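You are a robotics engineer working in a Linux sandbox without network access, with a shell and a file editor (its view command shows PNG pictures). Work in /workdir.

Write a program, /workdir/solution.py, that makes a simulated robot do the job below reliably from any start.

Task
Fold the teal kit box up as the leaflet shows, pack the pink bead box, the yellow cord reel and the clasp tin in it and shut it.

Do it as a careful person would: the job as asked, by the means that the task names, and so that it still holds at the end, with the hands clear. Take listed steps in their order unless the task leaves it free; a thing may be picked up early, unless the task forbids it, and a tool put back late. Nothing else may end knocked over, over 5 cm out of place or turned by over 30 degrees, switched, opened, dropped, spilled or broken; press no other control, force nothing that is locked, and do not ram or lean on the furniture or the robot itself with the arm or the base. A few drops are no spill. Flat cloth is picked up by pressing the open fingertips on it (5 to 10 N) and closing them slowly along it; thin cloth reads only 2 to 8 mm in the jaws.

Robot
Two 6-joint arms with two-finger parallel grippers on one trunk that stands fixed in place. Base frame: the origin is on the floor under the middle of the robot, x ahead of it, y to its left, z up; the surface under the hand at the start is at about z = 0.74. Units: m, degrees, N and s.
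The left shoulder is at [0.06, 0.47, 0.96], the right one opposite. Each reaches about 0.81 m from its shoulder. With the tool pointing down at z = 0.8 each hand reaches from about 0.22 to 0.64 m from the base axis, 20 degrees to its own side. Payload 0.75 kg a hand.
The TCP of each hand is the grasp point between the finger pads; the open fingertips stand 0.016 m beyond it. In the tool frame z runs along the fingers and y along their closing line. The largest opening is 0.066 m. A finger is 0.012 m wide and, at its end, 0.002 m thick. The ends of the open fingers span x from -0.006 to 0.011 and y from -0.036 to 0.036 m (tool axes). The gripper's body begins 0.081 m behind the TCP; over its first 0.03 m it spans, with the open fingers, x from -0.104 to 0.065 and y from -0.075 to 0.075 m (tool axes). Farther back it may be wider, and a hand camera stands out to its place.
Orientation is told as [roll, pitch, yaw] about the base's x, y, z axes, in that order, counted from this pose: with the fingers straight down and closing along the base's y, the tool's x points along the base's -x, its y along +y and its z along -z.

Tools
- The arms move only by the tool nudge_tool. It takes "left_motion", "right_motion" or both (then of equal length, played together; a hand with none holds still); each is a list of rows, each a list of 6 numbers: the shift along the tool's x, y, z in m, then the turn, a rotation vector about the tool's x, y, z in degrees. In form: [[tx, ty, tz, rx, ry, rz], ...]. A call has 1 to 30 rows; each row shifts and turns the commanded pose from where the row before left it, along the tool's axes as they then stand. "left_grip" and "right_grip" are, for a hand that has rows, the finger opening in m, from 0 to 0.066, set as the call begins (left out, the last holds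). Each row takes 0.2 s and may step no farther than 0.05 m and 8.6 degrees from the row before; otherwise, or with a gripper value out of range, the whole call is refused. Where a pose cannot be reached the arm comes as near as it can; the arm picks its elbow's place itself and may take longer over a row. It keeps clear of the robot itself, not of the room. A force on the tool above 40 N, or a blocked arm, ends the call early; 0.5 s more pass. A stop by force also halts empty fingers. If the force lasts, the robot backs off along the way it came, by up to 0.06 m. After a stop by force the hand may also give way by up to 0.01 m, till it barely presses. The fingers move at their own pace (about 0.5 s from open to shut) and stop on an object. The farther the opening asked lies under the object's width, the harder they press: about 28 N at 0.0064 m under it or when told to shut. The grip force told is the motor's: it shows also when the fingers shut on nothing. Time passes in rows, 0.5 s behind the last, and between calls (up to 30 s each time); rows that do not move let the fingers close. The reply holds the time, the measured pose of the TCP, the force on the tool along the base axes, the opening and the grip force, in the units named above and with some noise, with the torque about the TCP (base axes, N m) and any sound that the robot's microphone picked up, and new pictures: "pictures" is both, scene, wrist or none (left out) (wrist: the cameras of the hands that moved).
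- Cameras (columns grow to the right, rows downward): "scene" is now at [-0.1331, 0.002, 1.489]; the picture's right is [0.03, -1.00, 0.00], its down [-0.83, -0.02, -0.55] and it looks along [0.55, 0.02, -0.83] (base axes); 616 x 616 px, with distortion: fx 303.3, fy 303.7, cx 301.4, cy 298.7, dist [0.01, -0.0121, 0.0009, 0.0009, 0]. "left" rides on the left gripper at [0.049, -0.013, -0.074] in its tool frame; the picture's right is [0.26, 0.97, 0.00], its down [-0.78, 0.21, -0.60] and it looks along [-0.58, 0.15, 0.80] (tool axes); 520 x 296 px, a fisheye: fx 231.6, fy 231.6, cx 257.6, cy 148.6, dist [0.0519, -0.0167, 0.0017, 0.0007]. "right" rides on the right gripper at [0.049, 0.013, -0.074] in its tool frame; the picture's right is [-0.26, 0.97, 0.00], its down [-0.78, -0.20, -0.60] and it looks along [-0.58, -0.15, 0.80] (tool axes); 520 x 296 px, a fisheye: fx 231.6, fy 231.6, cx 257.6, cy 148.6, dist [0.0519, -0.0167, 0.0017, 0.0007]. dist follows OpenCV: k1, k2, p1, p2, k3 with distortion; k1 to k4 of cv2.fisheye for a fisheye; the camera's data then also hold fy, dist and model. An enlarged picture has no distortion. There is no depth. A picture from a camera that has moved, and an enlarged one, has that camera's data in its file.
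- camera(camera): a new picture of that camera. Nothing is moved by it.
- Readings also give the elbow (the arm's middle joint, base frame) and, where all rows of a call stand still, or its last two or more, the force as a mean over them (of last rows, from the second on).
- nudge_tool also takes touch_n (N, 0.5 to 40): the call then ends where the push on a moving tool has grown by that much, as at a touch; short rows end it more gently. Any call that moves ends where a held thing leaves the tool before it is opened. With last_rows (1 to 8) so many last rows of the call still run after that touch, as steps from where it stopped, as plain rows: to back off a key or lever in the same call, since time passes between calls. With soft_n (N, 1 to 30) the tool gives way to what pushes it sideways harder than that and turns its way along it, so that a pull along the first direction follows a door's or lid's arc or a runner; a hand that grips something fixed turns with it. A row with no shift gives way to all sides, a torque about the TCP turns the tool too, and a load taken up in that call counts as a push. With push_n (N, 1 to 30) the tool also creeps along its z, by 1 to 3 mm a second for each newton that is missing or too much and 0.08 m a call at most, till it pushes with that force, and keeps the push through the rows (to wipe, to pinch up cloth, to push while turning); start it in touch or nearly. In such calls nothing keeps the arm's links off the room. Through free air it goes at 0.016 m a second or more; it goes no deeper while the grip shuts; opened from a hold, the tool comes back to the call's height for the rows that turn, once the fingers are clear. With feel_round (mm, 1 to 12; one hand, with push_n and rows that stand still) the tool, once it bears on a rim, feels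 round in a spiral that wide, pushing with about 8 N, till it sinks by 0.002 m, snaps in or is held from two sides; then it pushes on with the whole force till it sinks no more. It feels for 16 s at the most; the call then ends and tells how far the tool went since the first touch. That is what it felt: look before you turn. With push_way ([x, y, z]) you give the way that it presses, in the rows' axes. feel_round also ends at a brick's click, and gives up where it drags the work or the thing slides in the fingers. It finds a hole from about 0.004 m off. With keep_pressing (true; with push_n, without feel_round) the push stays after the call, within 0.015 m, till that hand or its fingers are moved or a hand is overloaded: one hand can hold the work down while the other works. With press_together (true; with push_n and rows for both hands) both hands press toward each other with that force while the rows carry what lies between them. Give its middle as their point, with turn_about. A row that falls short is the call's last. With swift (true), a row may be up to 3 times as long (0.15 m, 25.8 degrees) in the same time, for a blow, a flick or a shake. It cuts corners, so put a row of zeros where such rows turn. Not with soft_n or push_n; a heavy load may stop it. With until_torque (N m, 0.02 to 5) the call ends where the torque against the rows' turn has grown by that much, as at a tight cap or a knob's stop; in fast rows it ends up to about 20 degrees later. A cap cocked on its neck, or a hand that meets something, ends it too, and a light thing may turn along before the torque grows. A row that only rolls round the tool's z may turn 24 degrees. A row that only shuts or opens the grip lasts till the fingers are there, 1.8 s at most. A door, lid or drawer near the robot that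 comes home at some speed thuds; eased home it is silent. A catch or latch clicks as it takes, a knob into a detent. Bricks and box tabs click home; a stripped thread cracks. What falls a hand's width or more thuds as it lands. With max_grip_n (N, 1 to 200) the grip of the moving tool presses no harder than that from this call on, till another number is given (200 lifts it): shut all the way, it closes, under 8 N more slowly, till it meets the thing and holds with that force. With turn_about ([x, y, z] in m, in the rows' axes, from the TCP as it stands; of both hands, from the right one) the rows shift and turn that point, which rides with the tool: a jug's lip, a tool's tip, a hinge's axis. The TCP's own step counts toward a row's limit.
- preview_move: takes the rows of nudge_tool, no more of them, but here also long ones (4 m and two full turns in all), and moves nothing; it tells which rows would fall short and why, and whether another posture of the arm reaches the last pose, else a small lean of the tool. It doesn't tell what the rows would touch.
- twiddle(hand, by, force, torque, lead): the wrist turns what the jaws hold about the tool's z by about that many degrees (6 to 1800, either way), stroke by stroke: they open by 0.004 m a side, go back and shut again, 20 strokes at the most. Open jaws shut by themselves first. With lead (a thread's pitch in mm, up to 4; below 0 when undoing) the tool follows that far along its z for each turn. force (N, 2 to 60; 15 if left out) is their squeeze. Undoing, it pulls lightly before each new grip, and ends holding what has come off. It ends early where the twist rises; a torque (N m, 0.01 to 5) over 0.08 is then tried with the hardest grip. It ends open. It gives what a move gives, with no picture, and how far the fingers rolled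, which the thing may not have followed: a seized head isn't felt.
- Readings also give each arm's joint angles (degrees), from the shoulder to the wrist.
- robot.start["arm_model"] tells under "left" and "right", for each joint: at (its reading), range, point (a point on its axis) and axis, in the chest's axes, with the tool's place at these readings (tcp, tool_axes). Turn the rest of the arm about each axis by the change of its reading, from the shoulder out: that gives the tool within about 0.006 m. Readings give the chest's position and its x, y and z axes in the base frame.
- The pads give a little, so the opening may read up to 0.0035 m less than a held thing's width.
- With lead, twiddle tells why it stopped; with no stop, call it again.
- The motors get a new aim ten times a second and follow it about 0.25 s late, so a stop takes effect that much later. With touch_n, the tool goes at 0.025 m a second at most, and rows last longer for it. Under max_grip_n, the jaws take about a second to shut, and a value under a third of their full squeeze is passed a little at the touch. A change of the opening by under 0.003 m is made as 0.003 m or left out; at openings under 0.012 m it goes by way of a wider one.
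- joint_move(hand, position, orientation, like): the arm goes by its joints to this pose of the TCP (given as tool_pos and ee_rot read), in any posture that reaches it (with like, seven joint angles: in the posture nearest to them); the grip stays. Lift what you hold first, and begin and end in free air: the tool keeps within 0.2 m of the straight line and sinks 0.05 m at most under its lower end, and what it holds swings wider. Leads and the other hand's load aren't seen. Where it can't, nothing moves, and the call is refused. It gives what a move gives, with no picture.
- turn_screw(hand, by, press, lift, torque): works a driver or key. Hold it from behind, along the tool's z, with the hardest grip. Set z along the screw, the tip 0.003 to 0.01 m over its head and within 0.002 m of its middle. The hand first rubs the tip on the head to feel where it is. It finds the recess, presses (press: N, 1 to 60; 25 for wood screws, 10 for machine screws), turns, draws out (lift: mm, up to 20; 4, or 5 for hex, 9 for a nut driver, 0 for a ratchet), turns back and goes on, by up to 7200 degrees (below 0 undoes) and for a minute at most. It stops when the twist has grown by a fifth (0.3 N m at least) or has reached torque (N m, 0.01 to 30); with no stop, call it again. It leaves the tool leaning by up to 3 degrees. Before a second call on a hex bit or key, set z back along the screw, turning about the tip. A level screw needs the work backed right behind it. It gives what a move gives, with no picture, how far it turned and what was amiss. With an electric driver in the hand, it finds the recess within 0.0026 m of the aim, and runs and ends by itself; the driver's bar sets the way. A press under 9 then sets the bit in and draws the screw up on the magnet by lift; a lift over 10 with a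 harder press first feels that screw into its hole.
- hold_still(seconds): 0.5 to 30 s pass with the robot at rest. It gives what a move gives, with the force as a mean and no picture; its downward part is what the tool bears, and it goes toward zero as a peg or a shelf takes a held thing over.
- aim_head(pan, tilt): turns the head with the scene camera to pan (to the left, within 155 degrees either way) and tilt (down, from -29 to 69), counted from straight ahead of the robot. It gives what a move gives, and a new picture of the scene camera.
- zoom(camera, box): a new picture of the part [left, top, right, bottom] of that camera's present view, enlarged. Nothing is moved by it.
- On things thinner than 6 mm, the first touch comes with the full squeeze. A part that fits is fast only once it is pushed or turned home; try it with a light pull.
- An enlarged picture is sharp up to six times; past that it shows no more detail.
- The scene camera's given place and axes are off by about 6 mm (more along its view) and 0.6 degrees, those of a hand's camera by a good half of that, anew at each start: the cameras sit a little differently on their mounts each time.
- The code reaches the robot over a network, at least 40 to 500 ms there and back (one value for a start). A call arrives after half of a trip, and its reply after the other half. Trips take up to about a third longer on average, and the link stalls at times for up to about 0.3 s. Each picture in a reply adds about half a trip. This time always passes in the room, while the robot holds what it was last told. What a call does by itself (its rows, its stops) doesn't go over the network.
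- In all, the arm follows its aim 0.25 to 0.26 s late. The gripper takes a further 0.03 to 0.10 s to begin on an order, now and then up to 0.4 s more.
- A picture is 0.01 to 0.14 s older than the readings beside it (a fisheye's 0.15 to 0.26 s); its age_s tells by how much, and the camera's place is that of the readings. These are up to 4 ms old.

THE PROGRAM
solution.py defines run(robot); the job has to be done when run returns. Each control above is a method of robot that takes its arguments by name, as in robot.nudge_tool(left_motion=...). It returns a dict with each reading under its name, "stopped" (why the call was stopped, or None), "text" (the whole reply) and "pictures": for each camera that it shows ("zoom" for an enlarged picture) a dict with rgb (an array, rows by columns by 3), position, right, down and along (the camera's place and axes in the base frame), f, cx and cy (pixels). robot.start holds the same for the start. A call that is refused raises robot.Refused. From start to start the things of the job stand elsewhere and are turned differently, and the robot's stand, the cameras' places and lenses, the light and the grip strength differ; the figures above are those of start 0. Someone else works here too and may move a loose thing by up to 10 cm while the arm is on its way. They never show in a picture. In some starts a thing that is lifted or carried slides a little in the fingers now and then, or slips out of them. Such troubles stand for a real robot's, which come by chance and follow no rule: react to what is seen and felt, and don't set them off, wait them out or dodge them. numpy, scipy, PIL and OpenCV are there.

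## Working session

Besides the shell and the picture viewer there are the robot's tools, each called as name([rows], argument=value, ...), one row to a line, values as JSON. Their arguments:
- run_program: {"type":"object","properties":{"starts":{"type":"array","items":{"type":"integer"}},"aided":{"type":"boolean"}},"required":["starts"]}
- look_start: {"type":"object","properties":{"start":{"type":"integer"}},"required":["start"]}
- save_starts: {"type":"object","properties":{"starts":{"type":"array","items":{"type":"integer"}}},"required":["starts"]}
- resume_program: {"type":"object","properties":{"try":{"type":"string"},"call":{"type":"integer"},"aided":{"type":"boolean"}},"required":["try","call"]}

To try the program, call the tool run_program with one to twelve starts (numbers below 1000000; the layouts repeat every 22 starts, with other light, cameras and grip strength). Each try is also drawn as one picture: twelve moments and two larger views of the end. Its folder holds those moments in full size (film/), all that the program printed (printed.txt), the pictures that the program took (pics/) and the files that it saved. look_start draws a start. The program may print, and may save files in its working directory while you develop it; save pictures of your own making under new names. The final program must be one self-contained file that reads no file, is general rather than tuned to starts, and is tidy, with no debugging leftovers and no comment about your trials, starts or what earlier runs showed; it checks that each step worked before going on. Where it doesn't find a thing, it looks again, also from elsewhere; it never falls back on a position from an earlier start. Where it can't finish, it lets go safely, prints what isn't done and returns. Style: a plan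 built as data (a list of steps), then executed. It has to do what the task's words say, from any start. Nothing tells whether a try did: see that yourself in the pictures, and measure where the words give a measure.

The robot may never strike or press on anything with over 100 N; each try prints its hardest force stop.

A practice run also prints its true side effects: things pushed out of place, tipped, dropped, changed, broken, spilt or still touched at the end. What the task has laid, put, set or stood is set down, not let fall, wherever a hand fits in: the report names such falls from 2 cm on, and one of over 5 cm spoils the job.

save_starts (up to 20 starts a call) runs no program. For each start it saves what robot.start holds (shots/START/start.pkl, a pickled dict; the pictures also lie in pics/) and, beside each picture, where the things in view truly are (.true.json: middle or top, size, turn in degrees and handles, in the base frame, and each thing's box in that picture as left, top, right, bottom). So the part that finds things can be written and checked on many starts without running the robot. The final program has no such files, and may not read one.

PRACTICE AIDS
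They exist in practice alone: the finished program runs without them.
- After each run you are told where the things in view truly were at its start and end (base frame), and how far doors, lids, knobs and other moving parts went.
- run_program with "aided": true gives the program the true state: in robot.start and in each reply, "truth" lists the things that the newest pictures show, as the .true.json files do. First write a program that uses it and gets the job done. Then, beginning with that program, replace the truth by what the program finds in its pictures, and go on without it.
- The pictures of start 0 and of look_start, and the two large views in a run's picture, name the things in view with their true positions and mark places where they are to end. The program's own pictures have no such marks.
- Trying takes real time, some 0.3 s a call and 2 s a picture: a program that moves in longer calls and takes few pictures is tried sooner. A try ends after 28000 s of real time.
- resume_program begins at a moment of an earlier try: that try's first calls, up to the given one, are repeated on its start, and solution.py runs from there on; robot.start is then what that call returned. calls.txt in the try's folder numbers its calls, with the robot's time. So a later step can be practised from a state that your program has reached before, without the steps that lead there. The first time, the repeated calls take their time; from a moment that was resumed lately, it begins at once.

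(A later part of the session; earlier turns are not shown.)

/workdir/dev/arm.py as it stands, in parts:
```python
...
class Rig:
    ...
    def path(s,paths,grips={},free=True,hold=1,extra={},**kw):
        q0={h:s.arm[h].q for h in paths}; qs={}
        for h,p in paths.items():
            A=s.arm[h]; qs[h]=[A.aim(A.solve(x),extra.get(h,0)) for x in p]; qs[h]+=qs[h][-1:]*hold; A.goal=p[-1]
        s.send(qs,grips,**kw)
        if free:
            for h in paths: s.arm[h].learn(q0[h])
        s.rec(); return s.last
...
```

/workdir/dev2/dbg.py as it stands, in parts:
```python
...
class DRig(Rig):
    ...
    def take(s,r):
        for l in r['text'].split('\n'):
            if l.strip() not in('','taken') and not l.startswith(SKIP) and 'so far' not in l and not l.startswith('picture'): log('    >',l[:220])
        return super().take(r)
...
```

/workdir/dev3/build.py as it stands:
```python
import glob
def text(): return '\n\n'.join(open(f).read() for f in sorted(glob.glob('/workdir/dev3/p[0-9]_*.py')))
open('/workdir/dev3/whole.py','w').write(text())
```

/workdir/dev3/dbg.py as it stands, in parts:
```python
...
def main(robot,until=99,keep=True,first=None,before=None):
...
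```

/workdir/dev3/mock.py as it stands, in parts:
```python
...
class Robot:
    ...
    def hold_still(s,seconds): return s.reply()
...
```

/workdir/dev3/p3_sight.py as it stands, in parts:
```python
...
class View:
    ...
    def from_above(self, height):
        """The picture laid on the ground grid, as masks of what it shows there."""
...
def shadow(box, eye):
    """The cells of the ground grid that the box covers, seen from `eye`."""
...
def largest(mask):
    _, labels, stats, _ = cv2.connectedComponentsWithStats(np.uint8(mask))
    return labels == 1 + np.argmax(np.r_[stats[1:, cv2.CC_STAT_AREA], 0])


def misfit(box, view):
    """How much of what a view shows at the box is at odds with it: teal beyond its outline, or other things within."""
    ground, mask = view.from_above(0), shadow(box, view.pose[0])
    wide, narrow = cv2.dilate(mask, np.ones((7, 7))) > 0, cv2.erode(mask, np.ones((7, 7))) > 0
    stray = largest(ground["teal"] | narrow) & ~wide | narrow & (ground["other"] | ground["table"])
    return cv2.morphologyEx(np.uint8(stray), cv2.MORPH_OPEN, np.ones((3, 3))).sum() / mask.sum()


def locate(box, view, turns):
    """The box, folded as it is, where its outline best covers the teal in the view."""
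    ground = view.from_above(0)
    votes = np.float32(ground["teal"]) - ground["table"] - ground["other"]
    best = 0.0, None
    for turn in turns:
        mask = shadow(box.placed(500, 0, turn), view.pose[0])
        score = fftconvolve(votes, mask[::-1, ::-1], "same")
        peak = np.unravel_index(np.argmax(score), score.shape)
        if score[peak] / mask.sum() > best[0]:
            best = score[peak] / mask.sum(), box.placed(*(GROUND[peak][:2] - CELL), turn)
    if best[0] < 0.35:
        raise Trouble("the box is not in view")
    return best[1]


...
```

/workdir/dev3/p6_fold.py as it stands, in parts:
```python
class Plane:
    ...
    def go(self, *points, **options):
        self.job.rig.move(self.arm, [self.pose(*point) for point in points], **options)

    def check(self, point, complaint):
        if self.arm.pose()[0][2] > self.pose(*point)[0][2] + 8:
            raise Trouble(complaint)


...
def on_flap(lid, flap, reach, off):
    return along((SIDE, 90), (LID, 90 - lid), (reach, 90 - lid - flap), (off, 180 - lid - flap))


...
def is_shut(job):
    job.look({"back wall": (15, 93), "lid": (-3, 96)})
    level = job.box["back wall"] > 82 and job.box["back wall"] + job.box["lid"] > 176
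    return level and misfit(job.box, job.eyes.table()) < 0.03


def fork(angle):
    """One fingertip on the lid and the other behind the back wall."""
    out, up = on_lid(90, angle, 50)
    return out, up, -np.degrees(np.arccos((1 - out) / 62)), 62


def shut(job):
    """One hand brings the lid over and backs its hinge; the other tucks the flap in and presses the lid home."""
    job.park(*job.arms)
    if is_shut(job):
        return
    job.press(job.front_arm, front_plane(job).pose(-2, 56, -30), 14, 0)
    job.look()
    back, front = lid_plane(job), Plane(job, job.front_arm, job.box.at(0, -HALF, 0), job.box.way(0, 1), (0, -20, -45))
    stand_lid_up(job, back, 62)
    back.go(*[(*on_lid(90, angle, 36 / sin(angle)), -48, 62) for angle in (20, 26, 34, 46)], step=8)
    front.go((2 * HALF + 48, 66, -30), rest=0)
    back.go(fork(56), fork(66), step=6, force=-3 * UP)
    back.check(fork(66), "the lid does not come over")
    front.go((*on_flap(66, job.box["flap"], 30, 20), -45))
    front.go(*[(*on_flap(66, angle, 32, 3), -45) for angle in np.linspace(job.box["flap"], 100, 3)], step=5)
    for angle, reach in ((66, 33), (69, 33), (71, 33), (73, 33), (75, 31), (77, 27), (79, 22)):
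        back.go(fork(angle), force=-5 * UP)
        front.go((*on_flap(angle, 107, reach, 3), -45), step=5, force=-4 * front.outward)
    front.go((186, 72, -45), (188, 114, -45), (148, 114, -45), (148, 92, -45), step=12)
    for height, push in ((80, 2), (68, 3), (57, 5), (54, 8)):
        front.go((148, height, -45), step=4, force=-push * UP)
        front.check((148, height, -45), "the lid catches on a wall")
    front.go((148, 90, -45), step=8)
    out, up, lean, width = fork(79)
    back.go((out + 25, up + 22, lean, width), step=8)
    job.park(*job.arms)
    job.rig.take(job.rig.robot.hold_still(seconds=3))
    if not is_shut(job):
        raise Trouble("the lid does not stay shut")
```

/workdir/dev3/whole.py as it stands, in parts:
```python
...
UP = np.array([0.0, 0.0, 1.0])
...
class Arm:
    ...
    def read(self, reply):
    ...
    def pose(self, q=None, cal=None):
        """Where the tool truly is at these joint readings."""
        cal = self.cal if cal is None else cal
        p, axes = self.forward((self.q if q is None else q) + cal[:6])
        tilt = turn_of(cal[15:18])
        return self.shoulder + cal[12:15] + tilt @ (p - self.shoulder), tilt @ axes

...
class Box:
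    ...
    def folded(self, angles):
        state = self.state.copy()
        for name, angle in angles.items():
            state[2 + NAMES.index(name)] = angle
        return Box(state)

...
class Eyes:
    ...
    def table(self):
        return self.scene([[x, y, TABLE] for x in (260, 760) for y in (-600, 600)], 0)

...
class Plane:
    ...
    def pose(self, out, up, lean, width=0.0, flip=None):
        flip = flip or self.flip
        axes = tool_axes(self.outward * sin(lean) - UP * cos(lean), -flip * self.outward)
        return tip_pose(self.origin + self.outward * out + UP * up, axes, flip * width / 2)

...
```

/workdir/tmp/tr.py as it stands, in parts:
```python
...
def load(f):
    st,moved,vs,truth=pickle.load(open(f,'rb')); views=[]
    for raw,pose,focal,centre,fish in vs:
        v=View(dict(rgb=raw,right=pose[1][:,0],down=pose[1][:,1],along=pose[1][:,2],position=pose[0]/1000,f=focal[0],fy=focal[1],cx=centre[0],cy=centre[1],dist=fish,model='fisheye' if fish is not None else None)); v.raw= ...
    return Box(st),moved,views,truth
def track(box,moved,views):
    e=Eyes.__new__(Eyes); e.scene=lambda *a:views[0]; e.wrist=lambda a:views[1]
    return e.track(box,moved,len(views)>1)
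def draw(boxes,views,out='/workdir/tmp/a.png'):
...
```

```bash
cd /workdir && dev/l 071 | sed 's/ llw=88 rlw=91//'
```

```text
resumed /workdir/runs/068_start8/job_0062.pkl
=== 17 shut the lid #2 t=1350 real=1
   look 87 #3 [403.9  59.2   1.6] err [0.9 0.9 0.2] bw=31 lid=0(-1)
   look 86 #9 [405.   58.5   1.5] err [1.6 0.7 0. ]
  #12 aim [187.3  88.2] f1=[188.5  87.2] f2=[229.8  41.5] a=-48 w=62 F=[1. 2.] lid=-1 lf=68
  #13 aim [-22.3 176.3] f1=[-20.6 175.2] f2=[ 20.7 129.8] a=-48 w=61 F=[3. 0.] bw=90 lid=10 lf=68
  #14 aim [-35.   90.5] f1=[-36.3  93.3] f2=[ 5.1 47.2] a=-48 w=62 F=[4. 5.] bw=90 lid=46 lf=68
  #15 aim [221.2  66. ] f1=[221.1  64.1] f2=[221.1  64.1] a=-30 w=0 F=[-2. -2.] bw=90 lid=46 lf=68
  #16 aim [-45.1  76.4] f1=[-43.  76.] f2=[ 3.2 34.4] a=-42 w=62 F=[2. 5.] bw=90 lid=67 lf=68
  #17 aim [184.4 113.9] f1=[185.1 113. ] f2=[185.1 113. ] a=-45 w=0 F=[-2. -2.] bw=90 lid=67 lf=68
  #18 aim [159.7  90.8] f1=[161.3  89.9] f2=[161.3  89.9] a=-45 w=0 F=[4. 2.] bw=88 lid=73 lf=91
  #19 aim [-45.1  76.4] f1=[-42.6  72. ] f2=[ 3.7 31.4] a=-41 w=62 F=[2. 2.] bw=87 lid=76 lf=89
  #20 aim [156.1  88.7] f1=[155.3  89.2] f2=[155.3  89.2] a=-45 w=0 F=[6. 1.] bw=86 lid=77 lf=106
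  #21 aim [-46.1  74. ] f1=[-42.8  70.9] f2=[ 4.7 31. ] a=-40 w=62 F=[8. 9.] bw=86 lid=77 lf=109
  #22 aim [157.7  80.5] f1=[156.3  81.6] f2=[156.3  81.6] a=-45 w=0 F=[2. 1.] bw=86 lid=79 lf=105
  #23 aim [-46.8  72.4] f1=[-42.7  68.9] f2=[ 5.2 30.2] a=-39 w=62 F=[6. 6.] bw=86 lid=80 lf=103
  #24 aim [158.5  75. ] f1=[157.4  75.5] f2=[157.4  75.5] a=-45 w=0 F=[4. 1.] bw=87 lid=82 lf=103
  #25 aim [-47.4  70.8] f1=[-42.6  67.2] f2=[ 5.9 29.1] a=-38 w=62 F=[6. 5.] bw=87 lid=82 lf=102
  #26 aim [159.1  69.4] f1=[157.8  69.3] f2=[157.8  69.3] a=-45 w=0 F=[3. 1.] bw=87 lid=84 lf=101
  #27 aim [-47.9  69.1] f1=[-42.9  65.1] f2=[ 6.3 27.7] a=-37 w=62 F=[5. 6.] bw=87 lid=84 lf=100
  #28 aim [159.6  65.9] f1=[158.5  66. ] f2=[158.5  66. ] a=-45 w=0 F=[2. 0.] bw=87 lid=85 lf=99
  #29 aim [-48.4  67.4] f1=[-43.3  64.1] f2=[ 6.2 27.4] a=-37 w=62 F=[6. 6.] bw=87 lid=85 lf=98
  #30 aim [160.1  64.3] f1=[159.3  63.7] f2=[159.3  63.7] a=-45 w=0 F=[3. 0.] bw=87 lid=85 lf=98
  #31 aim [-48.8  65.7] f1=[-44.1  62.3] f2=[ 5.6 26.3] a=-36 w=61 F=[6. 5.] bw=87 lid=87 lf=95
  #32 aim [160.9  63.6] f1=[160.4  62.5] f2=[160.4  62.5] a=-45 w=0 F=[3. 1.] bw=87 lid=88 lf=91
  #33 aim [148  92] f1=[148.4  91.1] f2=[148.4  91.1] a=-45 w=0 F=[1. 1.] bw=87 lid=88 lf=91 llw=88
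  #34 aim [148  80] f1=[148.5  77.2] f2=[148.5  77.2] a=-44 w=0 F=[0. 2.] bw=87 lid=88 lf=91 llw=88
  #35 aim [148  68] f1=[148.5  65.2] f2=[148.5  65.2] a=-45 w=0 F=[-0.  1.] bw=87 lid=90 lf=90 llw=88
  #36 aim [148  57] f1=[150.3  52.4] f2=[150.3  52.4] a=-44 w=0 F=[0. 3.] bw=88 lid=94 lf=86 llw=88
  #37 aim [148  54] f1=[150.   51.5] f2=[150.   51.5] a=-44 w=0 F=[ 0. 10.] bw=88 lid=94 lf=85
  #38 aim [148  90] f1=[146.8  88.1] f2=[146.8  88.1] a=-45 w=0 F=[ 0. -2.] bw=88 lid=94 lf=85
  #39 aim [-23.8  87.7] f1=[-24.4  86.6] f2=[25.2 50. ] a=-36 w=62 F=[-4. -2.] bw=88 lid=94 lf=85 llw=88
   look 74 #45 [403.9  53.6   1.7] err [ 0.9 -3.1 -0.3] bw=94 lid=85 flap=69(85)
   misfit 0.133
## trouble (shut the lid): the lid does not stay shut
GAVE UP
```

```bash
cd /workdir/tmp; python3 -c "
from tr import *
box,moved,views,truth=load(glob.glob(f'/workdir/runs/071*/tr_0045.pkl')[0]); b=track(box.folded({'back wall':88,'lid':92,'flap':86}),{},views); print(b.state[:3],truth[0],b['back wall'],b['lid'],misfit(b,views[0])); draw([b],views)
v=views[0]; g=v.from_above(0); m=shadow(b,v.pose[0]); im=np.uint8(np.dstack([g['teal']*255,g['table']*200+m*55,g['other']*255]))[::-1,::-1]; a=cv2.imread('a.png'); im=cv2.resize(im[140:320,260:440],(616,616),interpolation=0); cv2.imwrite('a.png',np.hstack([a,im]))"
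```

```text
[403.9  54.2   1.9] [403.   56.7   2. ] 88.02524888120105 92.04522964215987 0.12007341576506955
```

View /workdir/tmp/a.png

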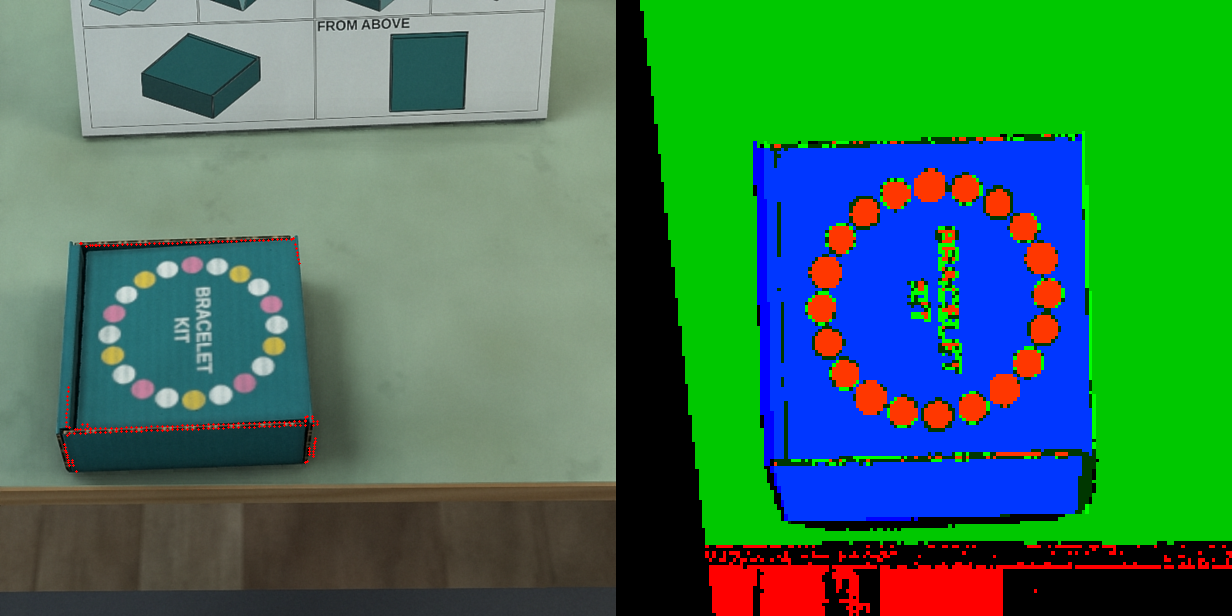

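```bash
cd /workdir && python3 - <<'E'
p='dev3/p3_sight.py'; s=open(p).read()
a=s.index('def misfit'); b=s.index('def locate')
s=s[:a]+'''def misfit(box, view):
    """How much teal a view shows beyond the box's outline, as a share of that outline."""
    mask = shadow(box, view.pose[0])
    return (largest(view.from_above(0)["teal"] | mask) > cv2.dilate(mask, np.ones((7, 7)))).sum() / mask.sum()


'''+s[b:]
open(p,'w').write(s)
p='dev3/p6_fold.py'; s=open(p).read()
a=s.index('    back.go(fork(56)'); b=s.index('    front.go((186, 72')
s=s[:a]+'''    back.go(fork(54), fork(60), step=6, force=-3 * UP)
    back.check(fork(60), "the lid does not come over")
    front.go((*on_flap(62, job.box["flap"], 32, 20), -45))
    front.go(*[(*on_flap(62, angle, 32, 3), -45) for angle in np.linspace(job.box["flap"], 100, 3)], step=5)
    for angle, reach in ((60, 35), (63, 35), (66, 35), (69, 34), (71, 33), (73, 32), (75, 30), (77, 26), (79, 22)):
        back.go(fork(angle), force=-4 * UP - 3 * back.outward)
        front.go((*on_flap(angle, 107, reach, 3), -45), step=5, force=-3 * front.outward)
'''+s[b:]
s=s.replace("for height, push in ((80, 2), (68, 3), (57, 5), (54, 8)):","for height in (80, 68, 58):").replace("front.go((148, height, -45), step=4, force=-push * UP)","front.go((148, height, -45), step=4, force=-2 * UP)")
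s=s.replace('''    job.rig.take(job.rig.robot.hold_still(seconds=3))
''','''    job.rig.take(job.rig.robot.hold_still(seconds=3))
    job.box = job.box.folded({"back wall": 88, "lid": 92})
''').replace("job.eyes.table()) < 0.03","job.eyes.table()) < 0.02")
open(p,'w').write(s)
E
python3 dev3/build.py; cd tmp; python3 -c "
from tr import *
for r,n in (('070',45),('071',45),('068',97)):
    box,moved,views,truth=load(glob.glob(f'/workdir/runs/{r}*/tr_{n:04d}.pkl')[0]); b=track(box.folded({'back wall':88,'lid':92}),moved,views); print(b.state[:3],truth[0],b['back wall'],b['lid'],misfit(b,views[0]))"
cd ..; cat > solution.py <<'E'
import sys; sys.path.insert(0,'/workdir/dev3')
import dbg
def run(robot):
    dbg.main(robot)
E
```

```text
[407.5  45.8   2. ] [406.   47.7   2. ] 92.50281650221085 86.92593650651362 0.12725354813962408
[403.9  54.    1.8] [403.   56.7   2. ] 93.48226080110979 85.66153830828767 0.0
[405.3  66.3   2. ] [405.   65.2   2. ] 48.59579018025717 45.13069887586362 0.0
```

run_program(starts=[0,1,4,19], aided=true)

```text
start 0: the program ran to its end; ended at 211 s after 156 calls; force stops 0; side effects: none; picture: runs/072_start0/film.png
truly, at the start (base frame, m): teal kit box middle [0.422, 0.07, 0.741], turned 150.0 degrees; pink bead box middle [0.323, 0.322, 0.75], turned -119.0 degrees; teal kit box inside top [0.421, 0.068, 0.743], turned 150.0 degrees; yellow cord reel middle [0.531, 0.311, 0.75], turned -78.0 degrees; clasp tin middle [0.506, -0.431, 0.749], turned 104.0 degrees; teal kit box right front ear middle [0.38, 0.224, 0.741], turned to -0.0 degrees (shut 90.0, open 0.0); teal kit box right lid wing middle [0.221, -0.074, 0.741], turned to 0.0 degrees (shut 90.0, open 0.0); teal kit box lid middle [0.312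, -0.122, 0.741], turned to -0.0 degrees (shut 90.0, open 0.0); teal kit box right back ear middle [0.268, 0.029, 0.741], turned to 0.0 degrees (shut 90.0, open 0.0); teal kit box back wall middle [0.366, -0.028, 0.741], turned to -0.0 degrees (shut 90.0, open 0.0); teal kit box right side middle [0.324, 0.126, 0.741], turned to 0.0 degrees (shut 90.0, open 0.0); teal kit box front wall middle [0.479, 0.168, 0.741], turned to -0.0 degrees (shut 90.0, open 0.0); teal kit box lid flap middle [0.26, -0.212, 0.741], turned to 0.0 degrees (shut 90.0, open 0.0); teal kit box wall top middle [0.494, 0.194, 0.741], turned to -0.0 degrees (shut 90.0, open 0.0); teal kit box inner wall middle [0.508, 0.219, 0.741], turned to -0.0 degrees (shut 90.0, open 0.0); teal kit box left lid wing middle [0.399, -0.176, 0.741], turned to 0.0 degrees (shut 90.0, open 0.0)
truly, at the end (base frame, m): teal kit box middle [0.39, 0.087, 0.741], turned 158.0 degrees; pink bead box middle [0.337, 0.453, 0.75], turned -115.0 degrees; teal kit box inside top [0.389, 0.086, 0.743], turned 158.0 degrees; yellow cord reel middle [0.497, 0.378, 0.75], turned -74.0 degrees; clasp tin middle [0.506, -0.431, 0.749], turned 104.0 degrees; teal kit box right front ear middle [0.326, 0.234, 0.742], turned to 0.2 degrees (shut 90.0, open 0.0); teal kit box inner wall middle [0.454, 0.248, 0.742], turned to -0.0 degrees (shut 90.0, open 0.0); teal kit box lid flap middle [0.271, -0.214, 0.742], turned to 0.0 degrees (shut 90.0, open 0.0); teal kit box wall top middle [0.443, 0.221, 0.742], turned to -0.0 degrees (shut 90.0, open 0.0); teal kit box front wall middle [0.432, 0.193, 0.742], turned to 0.2 degrees (shut 90.0, open 0.0); teal kit box left lid wing middle [0.403, -0.159, 0.742], turned to 0.0 degrees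 (shut 90.0, open 0.0); wooden rod middle [0.475, 0.83, 0.825], turned -90.0 degrees; teal kit box right side middle [0.285, 0.129, 0.742], turned to 0.3 degrees (shut 90.0, open 0.0); resin bangle middle [0.53, -0.83, 0.889], turned 0.0 degrees; teal kit box lid middle [0.309, -0.118, 0.742], turned to -0.1 degrees (shut 90.0, open 0.0)
truly, parts that move: teal kit box right front ear turns from 90 (shut) to 0 (open) degrees: -0 at the start, -0 to 0.2 on the way, 0.2 at the end; teal kit box right lid wing turns from 90 (shut) to 0 (open) degrees: 0 at the start, 0 to 0 on the way, 0 at the end; teal kit box lid turns from 90 (shut) to 0 (open) degrees: -0 at the start, -0.1 to -0 on the way, -0.1 at the end; teal kit box right back ear turns from 90 (shut) to 0 (open) degrees: 0 at the start, 0 to 0.3 on the way, 0.3 at the end; teal kit box back wall turns from 90 (shut) to 0 (open) degrees: -0 at the start, -0 to 0.1 on the way, 0 at the end; teal kit box right side turns from 90 (shut) to 0 (open) degrees: 0 at the start, 0 to 0.3 on the way, 0.3 at the end; teal kit box front wall turns from 90 (shut) to 0 (open) degrees: -0 at the start, -0 to 0.2 on the way, 0.2 at the end; teal kit box lid flap turns from 90 (shut) to 0 (open) degrees: 0 at the start, 0 to 0 on the way, 0 at the end

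start 1: the program ran to its end; ended at 1492 s after 1106 calls; force stops 0; side effects: none; picture: runs/072_start1/film.png
truly, at the start (base frame, m): teal kit box middle [0.351, -0.028, 0.741], turned -12.0 degrees; pink bead box middle [0.333, 0.405, 0.75], turned -164.0 degrees; teal kit box inside top [0.351, -0.026, 0.743], turned -12.0 degrees; yellow cord reel middle [0.632, 0.269, 0.75], turned -134.0 degrees; clasp tin middle [0.389, -0.368, 0.749], turned 93.0 degrees; teal kit box lid middle [0.395, 0.189, 0.741], turned to 0.0 degrees (shut 90.0, open 0.0); teal kit box lid flap middle [0.416, 0.29, 0.741], turned to 0.0 degrees (shut 90.0, open 0.0); teal kit box left lid wing middle [0.295, 0.213, 0.741], turned to 0.0 degrees (shut 90.0, open 0.0); teal kit box front wall middle [0.328, -0.139, 0.741], turned to -0.0 degrees (shut 90.0, open 0.0); teal kit box wall top middle [0.322, -0.168, 0.741], turned to -0.0 degrees (shut 90.0, open 0.0); teal kit box right lid wing middle [0.496, 0.172, 0.741], turned to 0.0 degrees (shut 90.0, open 0.0); teal kit box inner wall middle [0.316, -0.197, 0.741], turned to -0.0 degrees (shut 90.0, open 0.0); teal kit box back wall middle [0.374, 0.083, 0.741], turned to -0.0 degrees (shut 90.0, open 0.0); teal kit box right front ear middle [0.439, -0.161, 0.741], turned to -0.0 degrees (shut 90.0, open 0.0); teal kit box left front ear middle [0.218, -0.116, 0.741], turned to -0.0 degrees (shut 90.0, open 0.0); teal kit box left back ear middle [0.263, 0.105, 0.741], turned to 0.0 degrees (shut 90.0, open 0.0)
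truly, at the end (base frame, m): teal kit box middle [0.395, -0.143, 0.741], turned -2.0 degrees; pink bead box middle [0.37, -0.109, 0.753], turned 132.0 degrees; teal kit box inside top [0.395, -0.141, 0.743], turned -2.0 degrees; yellow cord reel middle [0.431, -0.169, 0.753], turned -131.0 degrees; clasp tin middle [0.366, -0.192, 0.752], turned 139.0 degrees; teal kit box wall top middle [0.392, -0.226, 0.795], turned to 83.0 degrees (shut 90.0, open 0.0); teal kit box front wall middle [0.392, -0.23, 0.768], turned to 89.5 degrees (shut 90.0, open 0.0); teal kit box inner wall middle [0.392, -0.222, 0.769], turned to 96.1 degrees (shut 90.0, open 0.0); resin bangle middle [0.48, -0.78, 0.889], turned 0.0 degrees; teal kit box left side middle [0.309, -0.139, 0.768], turned to 89.5 degrees (shut 90.0, open 0.0); teal kit box right side middle [0.482, -0.146, 0.768], turned to 89.3 degrees (shut 90.0, open 0.0); teal kit box lid flap middle [0.399, -0.042, 0.956], turned to 59.2 degrees (shut 90.0, open 0.0)
truly, parts that move: teal kit box lid turns from 90 (shut) to 0 (open) degrees: 0 at the start, -1.6 to 74.3 on the way, 40.9 at the end; teal kit box lid flap turns from 90 (shut) to 0 (open) degrees: 0 at the start, 0 to 133.6 on the way, 59.2 at the end; teal kit box left lid wing turns from 90 (shut) to 0 (open) degrees: 0 at the start, 0 to 158.6 on the way, 85.5 at the end; teal kit box front wall turns from 90 (shut) to 0 (open) degrees: -0 at the start, -0.2 to 90.7 on the way, 89.5 at the end; teal kit box wall top turns from 90 (shut) to 0 (open) degrees: -0 at the start, -0 to 97.7 on the way, 83 at the end; teal kit box right lid wing turns from 90 (shut) to 0 (open) degrees: 0 at the start, 0 to 159.4 on the way, 85.1 at the end; teal kit box inner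 wall turns from 90 (shut) to 0 (open) degrees: -0 at the start, -0 to 110.6 on the way, 96.1 at the end; teal kit box back wall turns from 90 (shut) to 0 (open) degrees: -0 at the start, -1.2 to 90.5 on the way, 49.5 at the end

start 4: the program ran to its end; ended at 353 s after 257 calls; force stops 0; side effects: none; picture: runs/072_start4/film.png
truly, at the start (base frame, m): teal kit box middle [0.429, 0.093, 0.741], turned 157.0 degrees; pink bead box middle [0.539, 0.351, 0.75], turned 62.0 degrees; teal kit box inside top [0.428, 0.091, 0.743], turned 157.0 degrees; yellow cord reel middle [0.405, 0.453, 0.75], turned 139.0 degrees; clasp tin middle [0.463, -0.356, 0.749], turned -74.0 degrees; teal kit box back wall middle [0.384, -0.011, 0.741], turned to -0.0 degrees (shut 90.0, open 0.0); teal kit box lid middle [0.341, -0.11, 0.741], turned to 0.0 degrees (shut 90.0, open 0.0); teal kit box right back ear middle [0.28, 0.034, 0.741], turned to 0.0 degrees (shut 90.0, open 0.0); teal kit box right lid wing middle [0.245, -0.073, 0.741], turned to 0.0 degrees (shut 90.0, open 0.0); teal kit box left back ear middle [0.488, -0.055, 0.741], turned to 0.0 degrees (shut 90.0, open 0.0); teal kit box left lid wing middle [0.434, -0.154, 0.741], turned to 0.0 degrees (shut 90.0, open 0.0); teal kit box right side middle [0.325, 0.138, 0.741], turned to 0.0 degrees (shut 90.0, open 0.0); teal kit box inner wall middle [0.497, 0.251, 0.741], turned to -0.0 degrees (shut 90.0, open 0.0); teal kit box wall top middle [0.486, 0.224, 0.741], turned to -0.0 degrees (shut 90.0, open 0.0); teal kit box lid flap middle [0.3, -0.205, 0.741], turned to 0.0 degrees (shut 90.0, open 0.0); teal kit box right front ear middle [0.37, 0.241, 0.741], turned to -0.0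 degrees (shut 90.0, open 0.0)
truly, at the end (base frame, m): teal kit box middle [0.39, 0.087, 0.741], turned 167.0 degrees; pink bead box middle [0.539, 0.351, 0.75], turned 62.0 degrees; teal kit box inside top [0.39, 0.086, 0.743], turned 167.0 degrees; yellow cord reel middle [0.405, 0.453, 0.75], turned 139.0 degrees; clasp tin middle [0.461, -0.445, 0.749], turned -73.0 degrees; resin bangle middle [0.53, -0.68, 0.889], turned 0.0 degrees; teal kit box inner wall middle [0.429, 0.256, 0.742], turned to -0.0 degrees (shut 90.0, open 0.0); teal kit box right front ear middle [0.305, 0.222, 0.742], turned to 0.2 degrees (shut 90.0, open 0.0); teal kit box lid flap middle [0.318, -0.229, 0.741], turned to 0.0 degrees (shut 90.0, open 0.0); teal kit box wall top middle [0.422, 0.227, 0.742], turned to 0.0 degrees (shut 90.0, open 0.0); teal kit box front wall middle [0.416, 0.198, 0.742], turned to 0.1 degrees (shut 90.0, open 0.0); resin bangle middle [0.53, -0.82, 0.889], turned 0.0 degrees; teal kit box left lid wing middle [0.441, -0.154, 0.742], turned to 0.1 degrees (shut 90.0, open 0.0); teal kit box lid middle [0.341, -0.128, 0.741], turned to 0.0 degrees (shut 90.0, open 0.0); teal kit box left front ear middle [0.526, 0.172, 0.742], turned to 0.2 degrees (shut 90.0, open 0.0); teal kit box right side middle [0.28, 0.113, 0.742], turned to 0.3 degrees (shut 90.0, open 0.0)
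truly, parts that move: teal kit box back wall turns from 90 (shut) to 0 (open) degrees: -0 at the start, -0 to 0.1 on the way, -0 at the end; teal kit box lid turns from 90 (shut) to 0 (open) degrees: 0 at the start, -0.1 to 0 on the way, 0 at the end; teal kit box right back ear turns from 90 (shut) to 0 (open) degrees: 0 at the start, 0 to 0.3 on the way, 0.3 at the end; teal kit box right lid wing turns from 90 (shut) to 0 (open) degrees: 0 at the start, 0 to 0 on the way, 0 at the end; teal kit box left back ear turns from 90 (shut) to 0 (open) degrees: 0 at the start, 0 to 0.3 on the way, 0.2 at the end; teal kit box left lid wing turns from 90 (shut) to 0 (open) degrees: 0 at the start, 0 to 0.1 on the way, 0.1 at the end; teal kit box right side turns from 90 (shut) to 0 (open) degrees: 0 at the start, 0 to 0.3 on the way, 0.3 at the end; teal kit box inner wall turns from 90 (shut) to 0 (open) degrees: -0 at the start, -0 to -0 on the way, -0 at the end

start 19: the program ran to its end; ended at 217 s after 168 calls; force stops 0; side effects: none; picture: runs/072_start19/film.png
truly, at the start (base frame, m): teal kit box middle [0.316, 0.027, 0.741], turned 148.0 degrees; pink bead box middle [0.469, 0.272, 0.75], turned 26.0 degrees; teal kit box inside top [0.315, 0.025, 0.743], turned 148.0 degrees; yellow cord reel middle [0.544, 0.19, 0.75], turned 179.0 degrees; clasp tin middle [0.366, -0.345, 0.749], turned -89.0 degrees; teal kit box right front ear middle [0.279, 0.182, 0.741], turned to -0.0 degrees (shut 90.0, open 0.0); teal kit box front wall middle [0.375, 0.123, 0.741], turned to -0.0 degrees (shut 90.0, open 0.0); teal kit box wall top middle [0.391, 0.149, 0.741], turned to -0.0 degrees (shut 90.0, open 0.0); teal kit box inner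 wall middle [0.406, 0.174, 0.741], turned to -0.0 degrees (shut 90.0, open 0.0); teal kit box left back ear middle [0.353, -0.128, 0.741], turned to 0.0 degrees (shut 90.0, open 0.0); teal kit box right side middle [0.22, 0.086, 0.741], turned to 0.0 degrees (shut 90.0, open 0.0); teal kit box back wall middle [0.257, -0.07, 0.741], turned to -0.0 degrees (shut 90.0, open 0.0); teal kit box left lid wing middle [0.286, -0.218, 0.741], turned to 0.0 degrees (shut 90.0, open 0.0); teal kit box lid middle [0.2, -0.162, 0.741], turned to -0.0 degrees (shut 90.0, open 0.0); teal kit box left side middle [0.412, -0.032, 0.741], turned to -0.0 degrees (shut 90.0, open 0.0); teal kit box left front ear middle [0.471, 0.064, 0.741], turned to -0.0 degrees (shut 90.0, open 0.0)
truly, at the end (base frame, m): teal kit box middle [0.371, 0.086, 0.742], turned 158.0 degrees; pink bead box middle [0.5, 0.439, 0.75], turned 21.0 degrees; teal kit box inside top [0.37, 0.085, 0.743], turned 158.0 degrees; yellow cord reel middle [0.598, 0.277, 0.75], turned 179.0 degrees; clasp tin middle [0.412, -0.457, 0.749], turned -88.0 degrees; teal kit box right front ear middle [0.307, 0.232, 0.742], turned to 0.0 degrees (shut 90.0, open 0.0); teal kit box inner wall middle [0.434, 0.247, 0.742], turned to -0.0 degrees (shut 90.0, open 0.0); teal kit box lid flap middle [0.251, -0.216, 0.741], turned to 0.0 degrees (shut 90.0, open 0.0); teal kit box wall top middle [0.423, 0.219, 0.741], turned to 0.0 degrees (shut 90.0, open 0.0); teal kit box front wall middle [0.412, 0.192, 0.742], turned to -0.0 degrees (shut 90.0, open 0.0); resin bangle middle [0.43, -0.83, 0.889], turned 0.0 degrees; wooden rod middle [0.375, 0.83, 0.825], turned -90.0 degrees; teal kit box left lid wing middle [0.383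, -0.16, 0.742], turned to 0.0 degrees (shut 90.0, open 0.0); teal kit box right side middle [0.265, 0.128, 0.742], turned to 0.2 degrees (shut 90.0, open 0.0); teal kit box lid middle [0.289, -0.12, 0.741], turned to 0.0 degrees (shut 90.0, open 0.0); wooden rod middle [0.375, 0.875, 0.825], turned -90.0 degrees
truly, parts that move: teal kit box right front ear turns from 90 (shut) to 0 (open) degrees: -0 at the start, -0 to -0 on the way, 0 at the end; teal kit box front wall turns from 90 (shut) to 0 (open) degrees: -0 at the start, -0 to -0 on the way, -0 at the end; teal kit box wall top turns from 90 (shut) to 0 (open) degrees: -0 at the start, -0 to -0 on the way, 0 at the end; teal kit box inner wall turns from 90 (shut) to 0 (open) degrees: -0 at the start, -0 to -0 on the way, -0 at the end; teal kit box left back ear turns from 90 (shut) to 0 (open) degrees: 0 at the start, 0 to 0.2 on the way, 0.2 at the end; teal kit box right side turns from 90 (shut) to 0 (open) degrees: 0 at the start, 0 to 0.2 on the way, 0.2 at the end; teal kit box back wall turns from 90 (shut) to 0 (open) degrees: -0 at the start, -0 to 0.1 on the way, 0 at the end; teal kit box left lid wing turns from 90 (shut) to 0 (open) degrees: 0 at the start, 0 to 0 on the way, 0 at the end
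```

```bash
cd /workdir; wc -l dev3/*.py; ls runs | tail -8
```

```text
     3 dev3/build.py
   112 dev3/dbg.py
    94 dev3/mock.py
   264 dev3/p1_core.py
   149 dev3/p2_card.py
   189 dev3/p3_sight.py
    87 dev3/p4_eyes.py
   209 dev3/p5_job.py
   397 dev3/p6_fold.py
   181 dev3/p7_pack.py
    43 dev3/p8_plan.py
  1533 dev3/whole.py
  3261 total
068_start8
069_start8
070_start8
071_start8
072_start0
072_start1
072_start19
072_start4
```

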